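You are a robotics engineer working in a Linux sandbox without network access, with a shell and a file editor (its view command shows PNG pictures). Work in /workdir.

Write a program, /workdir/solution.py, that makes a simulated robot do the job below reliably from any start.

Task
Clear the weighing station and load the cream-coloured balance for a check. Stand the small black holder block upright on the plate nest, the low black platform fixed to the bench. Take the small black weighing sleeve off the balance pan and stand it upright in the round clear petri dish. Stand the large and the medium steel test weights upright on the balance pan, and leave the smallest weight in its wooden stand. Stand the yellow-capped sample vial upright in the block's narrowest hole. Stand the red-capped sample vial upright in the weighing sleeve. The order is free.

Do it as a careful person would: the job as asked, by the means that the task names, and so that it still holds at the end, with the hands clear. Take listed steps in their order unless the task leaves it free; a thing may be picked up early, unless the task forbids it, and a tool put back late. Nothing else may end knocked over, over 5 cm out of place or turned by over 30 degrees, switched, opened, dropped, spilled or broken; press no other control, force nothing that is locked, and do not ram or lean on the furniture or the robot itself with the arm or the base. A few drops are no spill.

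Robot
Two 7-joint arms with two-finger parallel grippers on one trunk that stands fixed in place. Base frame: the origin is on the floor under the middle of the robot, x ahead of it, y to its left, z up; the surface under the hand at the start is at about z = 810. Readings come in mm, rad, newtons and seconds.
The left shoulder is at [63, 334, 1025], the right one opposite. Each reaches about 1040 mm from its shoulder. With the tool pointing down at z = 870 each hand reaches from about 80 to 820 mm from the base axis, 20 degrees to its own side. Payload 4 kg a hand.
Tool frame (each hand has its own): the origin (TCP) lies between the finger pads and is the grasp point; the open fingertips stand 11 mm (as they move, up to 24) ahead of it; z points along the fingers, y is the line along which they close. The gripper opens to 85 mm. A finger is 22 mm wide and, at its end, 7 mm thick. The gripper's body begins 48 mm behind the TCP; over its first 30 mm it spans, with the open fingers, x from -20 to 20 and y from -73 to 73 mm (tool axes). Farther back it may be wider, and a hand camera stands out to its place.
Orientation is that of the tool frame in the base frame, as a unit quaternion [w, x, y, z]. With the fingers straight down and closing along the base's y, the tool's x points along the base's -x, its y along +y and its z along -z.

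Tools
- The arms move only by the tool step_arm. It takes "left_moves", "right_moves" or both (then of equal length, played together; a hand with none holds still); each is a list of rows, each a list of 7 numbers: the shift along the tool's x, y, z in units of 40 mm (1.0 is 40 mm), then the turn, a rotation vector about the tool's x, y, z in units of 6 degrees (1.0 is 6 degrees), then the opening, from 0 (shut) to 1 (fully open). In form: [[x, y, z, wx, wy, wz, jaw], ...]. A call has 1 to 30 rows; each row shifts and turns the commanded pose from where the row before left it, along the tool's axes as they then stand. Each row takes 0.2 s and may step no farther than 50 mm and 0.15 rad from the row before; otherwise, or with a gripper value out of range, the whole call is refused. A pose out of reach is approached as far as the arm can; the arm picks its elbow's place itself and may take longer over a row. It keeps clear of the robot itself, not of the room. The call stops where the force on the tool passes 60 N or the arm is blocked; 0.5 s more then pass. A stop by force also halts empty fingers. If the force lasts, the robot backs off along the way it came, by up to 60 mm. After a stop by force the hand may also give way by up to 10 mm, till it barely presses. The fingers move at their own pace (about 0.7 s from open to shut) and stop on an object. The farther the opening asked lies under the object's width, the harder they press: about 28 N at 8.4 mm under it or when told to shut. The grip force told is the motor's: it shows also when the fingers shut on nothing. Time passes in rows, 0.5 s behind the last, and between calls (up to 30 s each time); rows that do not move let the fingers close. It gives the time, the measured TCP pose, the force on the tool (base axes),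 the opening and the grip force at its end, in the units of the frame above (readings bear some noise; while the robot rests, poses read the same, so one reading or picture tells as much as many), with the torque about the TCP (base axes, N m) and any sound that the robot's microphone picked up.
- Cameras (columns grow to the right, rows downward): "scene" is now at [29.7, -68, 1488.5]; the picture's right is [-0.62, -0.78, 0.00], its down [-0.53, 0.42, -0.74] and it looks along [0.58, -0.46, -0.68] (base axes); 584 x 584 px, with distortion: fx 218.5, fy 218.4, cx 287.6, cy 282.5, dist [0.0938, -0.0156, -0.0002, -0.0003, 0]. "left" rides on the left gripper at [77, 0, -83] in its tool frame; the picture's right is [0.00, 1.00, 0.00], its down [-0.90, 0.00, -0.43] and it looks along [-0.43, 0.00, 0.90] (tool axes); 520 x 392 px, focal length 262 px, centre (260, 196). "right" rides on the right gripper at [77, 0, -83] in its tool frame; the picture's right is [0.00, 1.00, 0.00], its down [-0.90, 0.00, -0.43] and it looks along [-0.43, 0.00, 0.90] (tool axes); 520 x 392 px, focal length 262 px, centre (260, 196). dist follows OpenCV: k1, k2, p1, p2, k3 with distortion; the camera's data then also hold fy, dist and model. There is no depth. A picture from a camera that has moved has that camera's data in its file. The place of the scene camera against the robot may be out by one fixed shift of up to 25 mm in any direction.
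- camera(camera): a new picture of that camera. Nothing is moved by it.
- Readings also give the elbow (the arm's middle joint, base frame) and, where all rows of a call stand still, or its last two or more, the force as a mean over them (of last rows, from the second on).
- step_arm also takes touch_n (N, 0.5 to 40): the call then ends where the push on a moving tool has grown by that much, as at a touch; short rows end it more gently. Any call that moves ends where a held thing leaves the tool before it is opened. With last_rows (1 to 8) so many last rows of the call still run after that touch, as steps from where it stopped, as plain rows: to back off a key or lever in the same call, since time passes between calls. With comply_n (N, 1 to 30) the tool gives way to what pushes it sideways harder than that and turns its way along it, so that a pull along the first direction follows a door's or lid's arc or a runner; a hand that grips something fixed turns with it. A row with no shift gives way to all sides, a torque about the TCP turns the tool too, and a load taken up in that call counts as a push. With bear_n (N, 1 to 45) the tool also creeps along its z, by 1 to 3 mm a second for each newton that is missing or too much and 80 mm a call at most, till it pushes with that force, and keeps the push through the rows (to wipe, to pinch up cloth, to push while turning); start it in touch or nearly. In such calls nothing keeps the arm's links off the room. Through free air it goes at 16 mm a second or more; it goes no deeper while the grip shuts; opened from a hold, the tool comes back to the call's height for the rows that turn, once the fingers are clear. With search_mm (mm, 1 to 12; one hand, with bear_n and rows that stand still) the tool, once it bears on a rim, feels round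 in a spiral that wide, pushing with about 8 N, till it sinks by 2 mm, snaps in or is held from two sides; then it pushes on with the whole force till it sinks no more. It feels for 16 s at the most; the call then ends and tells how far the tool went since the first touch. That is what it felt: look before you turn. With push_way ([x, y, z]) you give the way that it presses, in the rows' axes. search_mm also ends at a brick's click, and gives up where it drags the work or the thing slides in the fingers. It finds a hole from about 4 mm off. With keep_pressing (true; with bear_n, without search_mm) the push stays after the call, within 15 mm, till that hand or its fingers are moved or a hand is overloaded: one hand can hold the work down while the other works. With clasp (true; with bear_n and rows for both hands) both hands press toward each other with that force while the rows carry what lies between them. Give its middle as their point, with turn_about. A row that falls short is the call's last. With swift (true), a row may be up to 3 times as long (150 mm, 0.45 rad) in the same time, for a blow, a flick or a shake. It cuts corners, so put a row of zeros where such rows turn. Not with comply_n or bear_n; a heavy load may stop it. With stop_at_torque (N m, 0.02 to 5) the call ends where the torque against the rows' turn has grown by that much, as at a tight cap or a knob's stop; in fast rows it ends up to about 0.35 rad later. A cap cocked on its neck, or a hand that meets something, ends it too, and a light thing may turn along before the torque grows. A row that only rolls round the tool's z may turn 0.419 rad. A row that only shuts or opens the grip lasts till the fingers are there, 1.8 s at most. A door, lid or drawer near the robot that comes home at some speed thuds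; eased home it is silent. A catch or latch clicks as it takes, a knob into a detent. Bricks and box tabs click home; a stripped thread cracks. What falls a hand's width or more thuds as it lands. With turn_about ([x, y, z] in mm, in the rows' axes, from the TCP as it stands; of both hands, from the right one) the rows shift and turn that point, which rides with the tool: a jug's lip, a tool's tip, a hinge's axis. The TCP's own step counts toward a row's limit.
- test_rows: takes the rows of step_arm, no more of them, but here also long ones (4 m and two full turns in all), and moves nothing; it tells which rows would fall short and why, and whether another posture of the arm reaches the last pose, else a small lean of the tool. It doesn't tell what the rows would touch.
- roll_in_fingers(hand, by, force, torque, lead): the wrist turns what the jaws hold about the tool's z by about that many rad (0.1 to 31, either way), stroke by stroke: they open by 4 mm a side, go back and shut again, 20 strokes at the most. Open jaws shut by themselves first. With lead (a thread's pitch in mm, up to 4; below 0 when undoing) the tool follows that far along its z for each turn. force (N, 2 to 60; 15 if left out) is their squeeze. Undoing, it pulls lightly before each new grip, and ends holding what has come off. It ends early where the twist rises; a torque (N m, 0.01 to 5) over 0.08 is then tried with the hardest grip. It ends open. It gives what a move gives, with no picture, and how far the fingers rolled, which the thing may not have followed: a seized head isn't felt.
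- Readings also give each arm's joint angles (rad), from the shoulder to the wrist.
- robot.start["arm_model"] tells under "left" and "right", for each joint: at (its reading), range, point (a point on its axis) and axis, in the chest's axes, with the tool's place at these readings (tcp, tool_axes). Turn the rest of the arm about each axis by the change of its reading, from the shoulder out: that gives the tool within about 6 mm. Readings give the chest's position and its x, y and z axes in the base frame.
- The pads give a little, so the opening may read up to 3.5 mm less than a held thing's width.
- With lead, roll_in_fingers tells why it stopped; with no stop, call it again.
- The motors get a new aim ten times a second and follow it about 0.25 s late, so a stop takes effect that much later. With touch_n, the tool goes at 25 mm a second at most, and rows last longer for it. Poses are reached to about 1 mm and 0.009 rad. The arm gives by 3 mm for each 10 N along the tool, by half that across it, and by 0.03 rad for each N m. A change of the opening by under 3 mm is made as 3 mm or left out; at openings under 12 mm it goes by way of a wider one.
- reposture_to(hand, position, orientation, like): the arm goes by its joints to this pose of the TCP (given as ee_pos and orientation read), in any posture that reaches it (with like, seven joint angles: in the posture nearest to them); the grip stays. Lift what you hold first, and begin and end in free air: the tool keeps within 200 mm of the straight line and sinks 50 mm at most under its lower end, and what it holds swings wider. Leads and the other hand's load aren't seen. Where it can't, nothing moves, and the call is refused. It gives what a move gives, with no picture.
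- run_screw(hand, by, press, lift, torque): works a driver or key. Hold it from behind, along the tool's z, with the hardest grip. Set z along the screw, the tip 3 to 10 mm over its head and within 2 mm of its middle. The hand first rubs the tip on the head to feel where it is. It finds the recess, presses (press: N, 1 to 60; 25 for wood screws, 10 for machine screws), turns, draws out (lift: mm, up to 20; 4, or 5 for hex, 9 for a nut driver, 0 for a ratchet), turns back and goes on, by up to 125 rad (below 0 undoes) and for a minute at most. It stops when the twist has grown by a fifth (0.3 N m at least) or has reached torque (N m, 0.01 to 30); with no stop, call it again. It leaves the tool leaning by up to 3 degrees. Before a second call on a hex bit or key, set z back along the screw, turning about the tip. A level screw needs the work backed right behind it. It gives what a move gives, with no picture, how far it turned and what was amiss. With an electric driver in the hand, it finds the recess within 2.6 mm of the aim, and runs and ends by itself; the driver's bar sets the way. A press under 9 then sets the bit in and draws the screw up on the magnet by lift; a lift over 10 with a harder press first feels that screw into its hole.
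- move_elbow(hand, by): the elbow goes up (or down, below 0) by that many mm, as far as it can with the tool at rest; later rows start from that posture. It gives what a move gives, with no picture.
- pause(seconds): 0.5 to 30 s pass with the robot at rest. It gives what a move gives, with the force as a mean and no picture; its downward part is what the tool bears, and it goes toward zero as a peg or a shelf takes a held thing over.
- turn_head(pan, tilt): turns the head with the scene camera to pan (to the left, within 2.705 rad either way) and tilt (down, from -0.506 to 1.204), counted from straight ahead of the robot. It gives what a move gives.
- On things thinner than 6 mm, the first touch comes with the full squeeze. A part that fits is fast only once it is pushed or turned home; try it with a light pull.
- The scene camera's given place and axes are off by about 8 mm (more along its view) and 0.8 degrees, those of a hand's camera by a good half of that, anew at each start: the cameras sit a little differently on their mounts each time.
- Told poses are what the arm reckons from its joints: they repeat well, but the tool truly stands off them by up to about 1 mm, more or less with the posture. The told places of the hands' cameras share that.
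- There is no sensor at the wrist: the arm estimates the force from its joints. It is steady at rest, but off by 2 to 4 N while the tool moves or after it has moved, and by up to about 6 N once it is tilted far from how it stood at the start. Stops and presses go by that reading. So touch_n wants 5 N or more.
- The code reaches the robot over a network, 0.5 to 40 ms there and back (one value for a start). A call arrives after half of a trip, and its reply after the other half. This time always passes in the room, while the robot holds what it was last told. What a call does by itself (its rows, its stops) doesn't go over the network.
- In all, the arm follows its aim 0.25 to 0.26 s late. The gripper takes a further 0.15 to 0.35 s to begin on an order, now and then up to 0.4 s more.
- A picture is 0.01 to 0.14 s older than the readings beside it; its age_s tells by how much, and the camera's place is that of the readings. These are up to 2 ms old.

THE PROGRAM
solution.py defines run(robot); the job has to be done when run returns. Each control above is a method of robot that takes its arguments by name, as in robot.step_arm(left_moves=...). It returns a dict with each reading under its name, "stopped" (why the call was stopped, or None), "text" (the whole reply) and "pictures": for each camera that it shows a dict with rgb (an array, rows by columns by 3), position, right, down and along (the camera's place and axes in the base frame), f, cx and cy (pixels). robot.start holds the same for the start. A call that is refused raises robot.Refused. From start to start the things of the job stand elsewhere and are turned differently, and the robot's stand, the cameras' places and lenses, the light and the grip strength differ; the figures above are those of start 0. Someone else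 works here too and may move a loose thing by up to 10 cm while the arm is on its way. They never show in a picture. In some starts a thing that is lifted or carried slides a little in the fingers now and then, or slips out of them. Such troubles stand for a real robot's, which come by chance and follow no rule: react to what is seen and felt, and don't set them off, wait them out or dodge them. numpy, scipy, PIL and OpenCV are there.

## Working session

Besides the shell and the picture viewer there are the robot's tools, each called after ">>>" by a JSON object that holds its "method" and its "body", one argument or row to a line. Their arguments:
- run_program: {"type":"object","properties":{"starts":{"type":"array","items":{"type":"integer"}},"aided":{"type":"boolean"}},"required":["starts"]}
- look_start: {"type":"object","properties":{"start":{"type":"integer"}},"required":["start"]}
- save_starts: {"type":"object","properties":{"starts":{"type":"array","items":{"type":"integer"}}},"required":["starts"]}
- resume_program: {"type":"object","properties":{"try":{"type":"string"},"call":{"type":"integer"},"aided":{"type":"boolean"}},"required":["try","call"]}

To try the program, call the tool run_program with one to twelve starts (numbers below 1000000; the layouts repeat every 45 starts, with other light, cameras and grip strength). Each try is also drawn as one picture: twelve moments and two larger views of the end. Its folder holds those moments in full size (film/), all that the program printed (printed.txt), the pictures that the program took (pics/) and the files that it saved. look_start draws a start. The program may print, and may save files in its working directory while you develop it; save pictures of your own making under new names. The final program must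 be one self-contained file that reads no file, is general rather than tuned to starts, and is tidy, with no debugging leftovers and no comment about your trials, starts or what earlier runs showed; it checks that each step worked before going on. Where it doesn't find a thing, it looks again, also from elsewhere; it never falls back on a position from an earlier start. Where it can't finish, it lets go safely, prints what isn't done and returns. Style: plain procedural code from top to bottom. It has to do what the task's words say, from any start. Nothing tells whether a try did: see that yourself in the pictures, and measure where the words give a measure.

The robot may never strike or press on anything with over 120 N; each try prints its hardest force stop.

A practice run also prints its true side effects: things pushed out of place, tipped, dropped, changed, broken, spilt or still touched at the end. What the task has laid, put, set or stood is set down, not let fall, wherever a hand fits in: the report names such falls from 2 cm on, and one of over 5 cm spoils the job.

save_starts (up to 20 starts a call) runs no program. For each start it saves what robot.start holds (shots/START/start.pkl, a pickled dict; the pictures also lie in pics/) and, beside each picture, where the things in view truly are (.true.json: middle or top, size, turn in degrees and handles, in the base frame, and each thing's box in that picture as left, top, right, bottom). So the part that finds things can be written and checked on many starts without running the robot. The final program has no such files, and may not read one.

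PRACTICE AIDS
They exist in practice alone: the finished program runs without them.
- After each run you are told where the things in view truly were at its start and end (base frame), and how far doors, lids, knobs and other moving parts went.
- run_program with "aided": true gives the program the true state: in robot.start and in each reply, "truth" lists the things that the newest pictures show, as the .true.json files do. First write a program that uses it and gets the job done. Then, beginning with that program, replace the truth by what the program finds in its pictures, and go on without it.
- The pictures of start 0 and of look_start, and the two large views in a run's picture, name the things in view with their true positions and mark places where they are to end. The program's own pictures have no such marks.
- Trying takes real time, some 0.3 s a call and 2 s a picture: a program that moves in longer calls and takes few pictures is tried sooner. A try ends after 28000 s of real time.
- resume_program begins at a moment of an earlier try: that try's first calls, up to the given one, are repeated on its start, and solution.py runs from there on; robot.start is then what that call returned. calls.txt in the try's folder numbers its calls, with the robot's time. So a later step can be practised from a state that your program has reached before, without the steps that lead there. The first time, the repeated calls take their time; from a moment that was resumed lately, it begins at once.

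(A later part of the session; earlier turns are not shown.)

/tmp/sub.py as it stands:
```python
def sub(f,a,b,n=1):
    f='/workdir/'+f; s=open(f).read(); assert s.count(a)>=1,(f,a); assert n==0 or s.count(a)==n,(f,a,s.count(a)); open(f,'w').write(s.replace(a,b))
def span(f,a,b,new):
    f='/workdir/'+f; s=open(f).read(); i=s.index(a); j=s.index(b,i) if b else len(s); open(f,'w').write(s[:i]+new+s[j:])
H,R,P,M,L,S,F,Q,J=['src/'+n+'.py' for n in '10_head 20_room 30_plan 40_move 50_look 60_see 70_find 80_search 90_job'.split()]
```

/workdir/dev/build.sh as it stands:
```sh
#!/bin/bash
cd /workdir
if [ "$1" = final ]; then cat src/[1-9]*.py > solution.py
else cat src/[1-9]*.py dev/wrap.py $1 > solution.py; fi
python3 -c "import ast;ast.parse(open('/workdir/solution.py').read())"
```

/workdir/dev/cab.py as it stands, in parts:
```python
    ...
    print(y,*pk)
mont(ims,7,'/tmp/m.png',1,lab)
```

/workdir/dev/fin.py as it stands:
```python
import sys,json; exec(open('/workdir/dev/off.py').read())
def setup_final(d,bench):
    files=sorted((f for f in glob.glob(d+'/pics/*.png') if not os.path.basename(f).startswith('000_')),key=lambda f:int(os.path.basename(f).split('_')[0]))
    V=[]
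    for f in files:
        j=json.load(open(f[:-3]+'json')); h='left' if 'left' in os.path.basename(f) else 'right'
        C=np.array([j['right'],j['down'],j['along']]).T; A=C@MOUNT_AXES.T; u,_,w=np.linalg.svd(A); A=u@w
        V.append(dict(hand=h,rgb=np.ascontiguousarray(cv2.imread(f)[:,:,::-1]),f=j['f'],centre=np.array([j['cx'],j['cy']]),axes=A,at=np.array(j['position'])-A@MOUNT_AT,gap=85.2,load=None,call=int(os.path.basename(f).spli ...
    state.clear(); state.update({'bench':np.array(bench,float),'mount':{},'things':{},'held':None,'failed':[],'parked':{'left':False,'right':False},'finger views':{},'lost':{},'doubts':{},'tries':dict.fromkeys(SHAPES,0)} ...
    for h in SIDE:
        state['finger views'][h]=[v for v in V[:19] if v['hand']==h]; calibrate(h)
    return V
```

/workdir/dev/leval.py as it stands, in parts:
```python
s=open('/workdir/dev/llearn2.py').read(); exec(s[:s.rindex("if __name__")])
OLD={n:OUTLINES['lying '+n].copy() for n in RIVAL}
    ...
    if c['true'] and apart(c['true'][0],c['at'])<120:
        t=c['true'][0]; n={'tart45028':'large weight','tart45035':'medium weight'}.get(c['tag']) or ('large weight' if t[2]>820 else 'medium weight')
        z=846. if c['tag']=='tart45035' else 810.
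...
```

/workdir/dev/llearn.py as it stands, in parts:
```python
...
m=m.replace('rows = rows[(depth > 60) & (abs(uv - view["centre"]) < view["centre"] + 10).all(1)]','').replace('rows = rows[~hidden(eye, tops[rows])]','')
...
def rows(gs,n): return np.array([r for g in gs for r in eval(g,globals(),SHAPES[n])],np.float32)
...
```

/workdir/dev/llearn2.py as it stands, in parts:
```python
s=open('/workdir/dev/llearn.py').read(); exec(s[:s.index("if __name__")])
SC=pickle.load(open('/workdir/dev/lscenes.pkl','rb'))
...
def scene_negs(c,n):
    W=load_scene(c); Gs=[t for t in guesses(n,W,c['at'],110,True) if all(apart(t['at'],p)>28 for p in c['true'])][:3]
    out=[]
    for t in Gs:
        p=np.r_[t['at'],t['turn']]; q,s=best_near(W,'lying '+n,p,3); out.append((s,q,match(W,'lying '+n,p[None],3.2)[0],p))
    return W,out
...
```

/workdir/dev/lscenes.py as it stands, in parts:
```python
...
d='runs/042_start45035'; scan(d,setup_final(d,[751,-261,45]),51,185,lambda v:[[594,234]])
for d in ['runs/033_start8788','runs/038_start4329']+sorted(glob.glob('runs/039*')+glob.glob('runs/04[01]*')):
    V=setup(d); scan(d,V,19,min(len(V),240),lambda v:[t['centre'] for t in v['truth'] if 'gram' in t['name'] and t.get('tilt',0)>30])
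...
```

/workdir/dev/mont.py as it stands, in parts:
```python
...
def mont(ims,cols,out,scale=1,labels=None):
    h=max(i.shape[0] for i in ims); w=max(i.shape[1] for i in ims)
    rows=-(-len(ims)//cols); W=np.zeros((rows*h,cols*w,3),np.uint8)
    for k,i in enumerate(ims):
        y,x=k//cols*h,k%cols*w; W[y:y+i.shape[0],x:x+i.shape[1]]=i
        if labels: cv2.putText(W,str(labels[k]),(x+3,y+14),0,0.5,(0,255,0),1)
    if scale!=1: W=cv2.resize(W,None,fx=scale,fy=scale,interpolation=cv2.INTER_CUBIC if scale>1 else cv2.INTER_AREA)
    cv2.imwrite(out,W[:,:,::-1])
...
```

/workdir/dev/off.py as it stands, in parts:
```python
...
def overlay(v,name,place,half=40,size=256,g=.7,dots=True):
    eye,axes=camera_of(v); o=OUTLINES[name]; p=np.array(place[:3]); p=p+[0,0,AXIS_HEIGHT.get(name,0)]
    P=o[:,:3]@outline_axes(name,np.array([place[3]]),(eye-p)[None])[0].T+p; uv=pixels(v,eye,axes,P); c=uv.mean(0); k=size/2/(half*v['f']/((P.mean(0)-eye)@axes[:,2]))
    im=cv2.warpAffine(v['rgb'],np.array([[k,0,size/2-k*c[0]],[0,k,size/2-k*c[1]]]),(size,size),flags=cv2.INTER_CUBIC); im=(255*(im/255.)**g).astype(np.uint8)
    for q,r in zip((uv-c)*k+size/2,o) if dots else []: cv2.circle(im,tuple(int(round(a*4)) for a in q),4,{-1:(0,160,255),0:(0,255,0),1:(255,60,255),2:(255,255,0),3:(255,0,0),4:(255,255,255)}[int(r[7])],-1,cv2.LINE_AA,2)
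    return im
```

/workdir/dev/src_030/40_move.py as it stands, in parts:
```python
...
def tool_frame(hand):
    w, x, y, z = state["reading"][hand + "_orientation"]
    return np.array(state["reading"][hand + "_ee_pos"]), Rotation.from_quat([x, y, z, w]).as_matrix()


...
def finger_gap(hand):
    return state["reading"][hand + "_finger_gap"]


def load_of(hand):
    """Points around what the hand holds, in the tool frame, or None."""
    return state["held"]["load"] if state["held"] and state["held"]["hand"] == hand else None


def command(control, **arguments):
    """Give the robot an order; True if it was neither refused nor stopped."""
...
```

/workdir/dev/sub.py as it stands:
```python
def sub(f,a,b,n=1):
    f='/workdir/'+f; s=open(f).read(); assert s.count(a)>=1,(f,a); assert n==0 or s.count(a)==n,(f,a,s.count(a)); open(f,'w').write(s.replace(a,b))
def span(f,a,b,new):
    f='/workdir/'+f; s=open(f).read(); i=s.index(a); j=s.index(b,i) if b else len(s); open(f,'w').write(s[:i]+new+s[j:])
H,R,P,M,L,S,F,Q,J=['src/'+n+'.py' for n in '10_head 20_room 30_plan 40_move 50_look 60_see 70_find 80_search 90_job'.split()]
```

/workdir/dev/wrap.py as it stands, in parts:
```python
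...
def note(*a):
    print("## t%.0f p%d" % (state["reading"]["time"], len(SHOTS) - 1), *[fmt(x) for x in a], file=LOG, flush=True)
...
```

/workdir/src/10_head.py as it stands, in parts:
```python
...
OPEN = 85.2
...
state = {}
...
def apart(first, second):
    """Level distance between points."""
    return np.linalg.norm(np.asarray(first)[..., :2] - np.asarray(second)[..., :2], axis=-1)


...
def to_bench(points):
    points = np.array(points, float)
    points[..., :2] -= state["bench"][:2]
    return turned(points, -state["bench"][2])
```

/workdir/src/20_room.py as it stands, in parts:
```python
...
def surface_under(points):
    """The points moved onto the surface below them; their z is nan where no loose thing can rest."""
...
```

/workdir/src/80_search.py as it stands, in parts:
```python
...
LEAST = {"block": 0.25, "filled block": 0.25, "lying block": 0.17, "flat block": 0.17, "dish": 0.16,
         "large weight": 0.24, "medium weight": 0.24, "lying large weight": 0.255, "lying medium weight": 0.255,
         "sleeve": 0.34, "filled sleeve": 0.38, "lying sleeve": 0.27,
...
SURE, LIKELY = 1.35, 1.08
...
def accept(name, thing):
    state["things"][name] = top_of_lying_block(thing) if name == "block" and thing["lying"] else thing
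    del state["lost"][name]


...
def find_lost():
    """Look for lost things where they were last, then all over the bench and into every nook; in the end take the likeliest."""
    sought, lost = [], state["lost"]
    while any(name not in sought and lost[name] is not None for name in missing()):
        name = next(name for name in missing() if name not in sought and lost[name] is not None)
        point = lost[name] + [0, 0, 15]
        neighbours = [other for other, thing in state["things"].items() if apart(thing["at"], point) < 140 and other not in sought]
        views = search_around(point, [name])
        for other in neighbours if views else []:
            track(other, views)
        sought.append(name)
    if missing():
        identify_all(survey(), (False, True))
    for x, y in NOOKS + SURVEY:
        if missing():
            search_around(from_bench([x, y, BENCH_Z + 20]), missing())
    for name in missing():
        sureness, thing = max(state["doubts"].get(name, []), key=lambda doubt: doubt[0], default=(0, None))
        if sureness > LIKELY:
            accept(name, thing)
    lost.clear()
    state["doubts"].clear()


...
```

```bash
cd /workdir && cat > /tmp/t6.py <<'E'
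s=open('/workdir/dev/llearn2.py').read(); exec(s[:s.rindex("if __name__")])
ims=[]
for tag,i,n in [('tart20043',19,'m'),('tart45028',181,'m'),('tart20045',19,'m'),('start4329',161,'l'),('start8788',37,'m'),('tart45035',127,'m'),('_start107',21,'m'),('tart20031',21,'m')]:
    n='medium weight' if n=='m' else 'large weight'
    c=[c for c in SC if c['tag']==tag and c['i']==i][0]; W,N_=scene_negs(c,n); s_,q,_,_=max(N_,key=lambda x:x[0])
    ims+=[overlay(v,'lying '+n,q,35,256,dots=k==0) for k,v in enumerate(W)]
mont(ims,4,'/tmp/m.png')
E
python3 /tmp/t6.py
```

```text
(no output)
```

View /tmp/m.png

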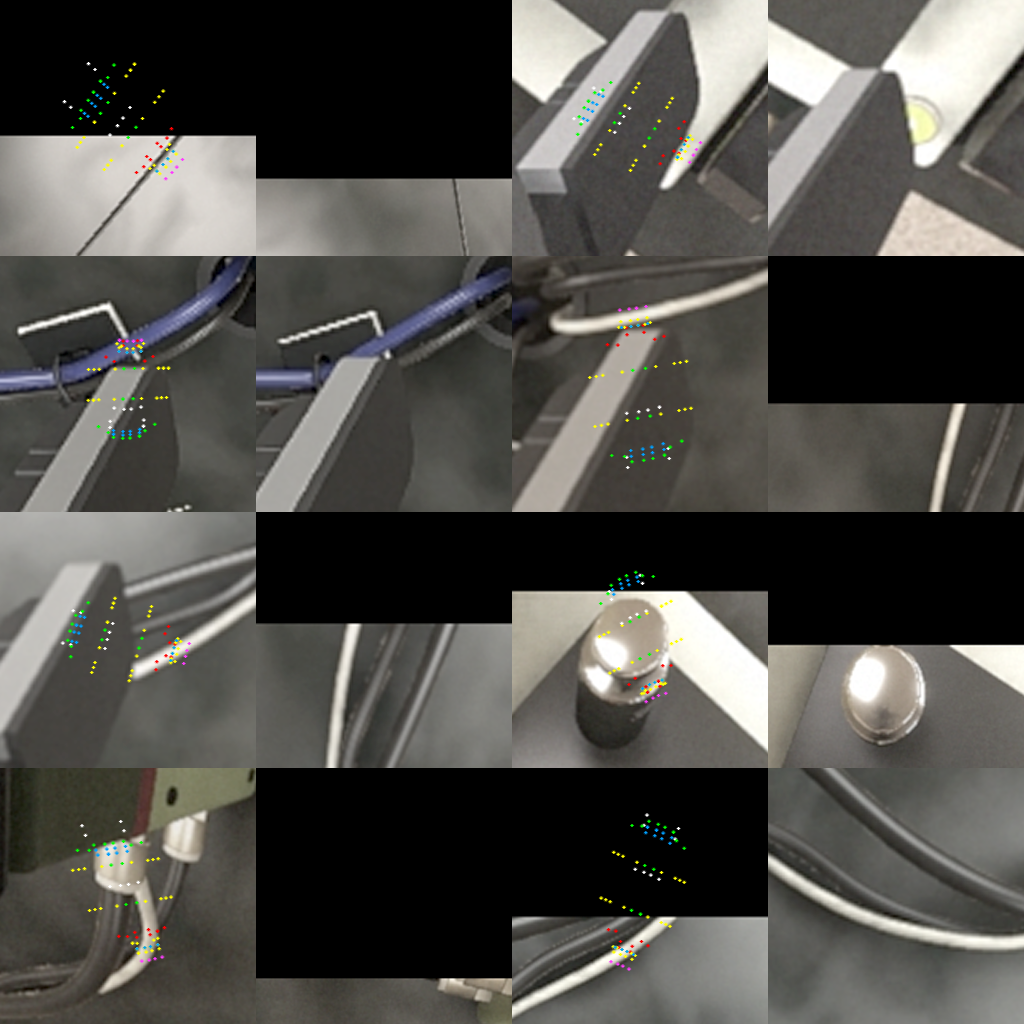

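```bash
cd /workdir && python3 - <<'E'
exec(open('dev/sub.py').read())
sub(Q,'''        sureness, thing = max(state["doubts"].get(name, []), key=lambda doubt: doubt[0], default=(0, None))
        if sureness > LIKELY:
            accept(name, thing)
''','''        likely = [(sureness + 0.2 * (lost[name] is not None and apart(thing["at"], lost[name]) < 150), thing)
                  for sureness, thing in state["doubts"].get(name, []) if sureness > LIKELY]
        if likely:
            accept(name, max(likely, key=lambda doubt: doubt[0])[1])
''')
E
grep -h -i -E "left the|slip|lost|no longer" runs/0[234]*/log.txt | cut -c1-260 | sed -E 's/ F \[.*\] gap/ gap/; s/ q \[[^]]*\]//' | cut -c1-150 | head -50
```

```text
357 step r 2 t626.0 [400.6,-217.9,905.6] gap 0.0 29.0 stopped in row 2 (right hand): the held thing left the tool; the commanded pose is now the measu
178 step r 5 t323.9 [596.9,6.9,947.0] gap 0.0 29.2 stopped in row 5 (right hand): the held thing left the tool; the commanded pose is now the measured
152 step r 3 t258.9 [639.1,-789.2,892.0] gap 0.0 24.9 stopped in row 1 (right hand): the held thing left the tool; the commanded pose is now the measu
146 step r 3 t259.6 [679.1,-479.3,949.1] gap 37.2 1.3 stopped in row 3 (right hand): the held thing left the tool; the commanded pose is now the measu
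125 step r 2 t203.4 [840.2,-523.6,928.0] gap 40.3 0.1 stopped in row 2 (right hand): the held thing left the tool; the commanded pose is now the measu
301 step r 2 t474.5 [838.2,-523.0,929.3] gap 35.3 1.6 stopped in row 2 (right hand): the held thing left the tool; the commanded pose is now the measu
339 step r 11 t529.4 [658.7,-639.4,928.5] gap 38.9 1.7 stopped in row 5 (right hand): the held thing left the tool; the commanded pose is now the meas
414 step r 13 t635.3 [446.0,-722.9,961.2] gap 0.0 23.2 stopped in row 11 (right hand): the held thing left the tool; the commanded pose is now the mea
108 step r 2 t192.0 [765.8,-383.0,916.8] gap 8.1 1.8 stopped in row 2 (right hand): the held thing left the tool; the commanded pose is now the measur
166 step r 3 t301.8 [638.5,-790.2,974.4] gap 0.0 25.0 stopped in row 3 (right hand): the held thing left the tool; the commanded pose is now the measu
116 step r 5 t187.6 [750.9,-659.6,962.6] gap 31.7 1.4 stopped in row 5 (right hand): the held thing left the tool; the commanded pose is now the measu
796 step r 13 t1266.4 [444.6,-720.1,970.7] gap 0.0 22.8 stopped in row 13 (right hand): the held thing left the tool; the commanded pose is now the me
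562 step r 13 t936.1 [394.8,-727.3,946.0] gap 0.0 16.9 stopped in row 7 (right hand): the held thing left the tool; the commanded pose is now the meas
92 step r 5 t170.1 [678.2,-542.5,926.8] gap 0.0 26.1 stopped in row 5 (right hand): the held thing left the tool; the commanded pose is now the measur
241 step r 5 t403.3 [481.2,-342.8,933.5] gap 0.0 16.4 stopped in row 4 (right hand): the held thing left the tool; the commanded pose is now the measu
164 step r 2 t283.2 [395.1,-370.5,897.3] gap 0.0 19.5 stopped in row 2 (right hand): the held thing left the tool; the commanded pose is now the measu
205 step r 4 t355.2 [433.1,-374.4,879.1] gap 0.0 19.2 stopped in row 3 (right hand): the held thing left the tool; the commanded pose is now the measu
326 step r 7 t539.9 [692.5,-343.6,924.4] gap 0.0 19.7 stopped in row 5 (right hand): the held thing left the tool; the commanded pose is now the measu
353 step r 2 t577.5 [691.9,-397.3,906.0] gap 0.0 18.9 stopped in row 2 (right hand): the held thing left the tool; the commanded pose is now the measu
148 step l 2 t248.5 [562.8,353.2,911.6] gap 0.0 33.2 stopped in row 2 (left hand): the held thing left the tool; the commanded pose is now the measure
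187 step l 14 t309.4 [617.8,-319.5,941.3] gap 0.0 16.0 stopped in row 14 (left hand): the held thing left the tool; the commanded pose is now the meas
212 step l 7 t377.4 [509.3,22.2,929.2] gap 0.0 19.9 stopped in row 5 (left hand): the held thing left the tool; the commanded pose is now the measured
124 step r 21 t227.0 [342.0,19.3,914.4] gap 0.0 17.4 stopped in row 1 (right hand): the held thing left the tool; the commanded pose is now the measur
345 step r 6 t617.5 [650.3,107.2,927.5] gap 34.0 1.6 stopped in row 1 (right hand): the held thing left the tool; the commanded pose is now the measur
317 step r 5 t613.1 [605.7,8.0,952.0] gap 0.0 27.3 stopped in row 5 (right hand): the held thing left the tool; the commanded pose is now the measured
610 step l 2 t1104.2 [520.6,-30.9,920.0] gap 0.0 27.0 stopped in row 2 (left hand): the held thing left the tool; the commanded pose is now the measur
611 step l 4 t1104.8 [520.5,-30.9,919.8] gap 0.0 26.8 stopped in row 2 (left hand): the held thing left the tool; the commanded pose is now the measur
155 step l 3 t255.8 [599.2,314.3,952.9] gap 0.0 20.3 stopped in row 3 (left hand): the held thing left the tool; the commanded pose is now the measure
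232 step l 4 t407.5 [355.9,97.9,961.6] gap 0.0 27.5 stopped in row 4 (left hand): the held thing left the tool; the commanded pose is now the measured
160 step l 2 t266.9 [349.7,-47.7,896.7] gap 0.0 21.9 stopped in row 2 (left hand): the held thing left the tool; the commanded pose is now the measure
729 step r 5 t1270.3 [298.7,-569.1,902.0] gap 0.0 25.1 stopped in row 2 (right hand): the held thing left the tool; the commanded pose is now the meas
244 step l 10 t434.5 [661.9,280.3,930.1] gap 0.0 22.2 stopped in row 9 (left hand): the held thing left the tool; the commanded pose is now the measur
325 step r 2 t592.5 [406.5,-212.6,924.1] gap 0.0 28.5 stopped in row 2 (right hand): the held thing left the tool; the commanded pose is now the measu
387 step l 11 t707.9 [519.9,-140.4,929.0] gap 0.0 30.9 stopped in row 8 (left hand): the held thing left the tool; the commanded pose is now the measu
205 step r 8 t362.9 [664.0,-299.1,929.9] gap 0.0 28.1 stopped in row 6 (right hand): the held thing left the tool; the commanded pose is now the measu
277 step r 20 t485.4 [644.1,-463.0,909.1] gap 0.0 28.5 stopped in row 20 (right hand): the held thing left the tool; the commanded pose is now the mea
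118 step r 9 t238.8 [738.9,-501.2,944.8] gap 30.0 1.8 stopped in row 4 (right hand): the held thing left the tool; the commanded pose is now the measu
141 step r 10 t279.4 [712.5,-422.5,930.1] gap 0.0 32.3 stopped in row 6 (right hand): the held thing left the tool; the commanded pose is now the meas
209 step r 2 t407.9 [395.5,-367.5,896.3] gap 0.0 32.5 stopped in row 2 (right hand): the held thing left the tool; the commanded pose is now the measu
202 step r 6 t347.4 [877.2,-105.0,964.7] gap 0.7 2.3 stopped in row 6 (right hand): the held thing left the tool; the commanded pose is now the measur
261 step r 2 t440.9 [878.7,-58.4,928.5] gap 40.3 0.0 stopped in row 2 (right hand): the held thing left the tool; the commanded pose is now the measur
198 step r 2 t342.2 [503.6,-593.5,913.1] gap 35.1 0.9 stopped in row 2 (right hand): the held thing left the tool; the commanded pose is now the measu
199 step r 4 t342.6 [503.7,-593.5,913.1] gap 0.0 19.8 stopped in row 1 (right hand): the held thing left the tool; the commanded pose is now the measu
```

```bash
cd /workdir && cat > dev/exp_drop.py <<'E'

DROP = dict(rng=None, names=[], left=None)
_pick_up2, _play = pick_up, play
def pick_up(name, plan):
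    if DROP["rng"] is None:
        DROP["rng"] = np.random.default_rng(int(abs(state["bench"][0]) * 100 + state["reading"]["time"]))
        DROP["names"] = list(DROP["rng"].choice(["block", "sleeve", "red vial", "yellow vial", "large weight", "medium weight"], 3, replace=False))
    DROP["left"] = None
    r = _pick_up2(name, plan)
    if r and name in DROP["names"] and plan["final"]:
        DROP["left"] = DROP["rng"].uniform(0, 1) * (apart(plan["pick"], plan["place"]) + 110)
    return r
def play(hand, rows, **options):
    if DROP["left"] is not None and load_of(hand) is not None and not options:
        at, axes = tool_frame(hand)
        for k, row in enumerate(rows):
            at = at + axes @ np.array(row[:3]) * 40; axes = axes @ Rotation.from_rotvec(np.radians(np.array(row[3:6]) * 6)).as_matrix()
            DROP["left"] -= np.linalg.norm(row[:3]) * 40
            foot = (at + load_of(hand) @ axes.T); foot = np.r_[foot.mean(0)[:2], foot[:, 2].min()]
            under = surface_under(foot[None] + np.array([[0, 0, 0], [15, 0, 0], [-15, 0, 0], [0, 15, 0], [0, -15, 0]]))[:, 2]
            if DROP["left"] < 0 and np.isfinite(under).all() and foot[2] - under[0] < 115 and k < 26:
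                name = state["held"]["name"]; DROP["names"].remove(name); DROP["left"] = None
                j = max(k - 2, 0); part = [list(map(float, r)) for r in rows[:k + 1]] + [[0.0] * 6] * 3; wide = min((finger_gap(hand) + 8) / OPEN, 1)
                command("step_arm", **{hand + "_moves": [r + [0.0 if i < j else wide] for i, r in enumerate(part)]})
                _play(hand, [np.zeros(6)] * 5); note("> forget DROPPED", name, to_bench(foot))
                state["reading"]["stopped"] = "dropped"
                return False
    return _play(hand, rows, **options)
E
dev/build.sh dev/exp_drop.py
```

```text
(no output)
```

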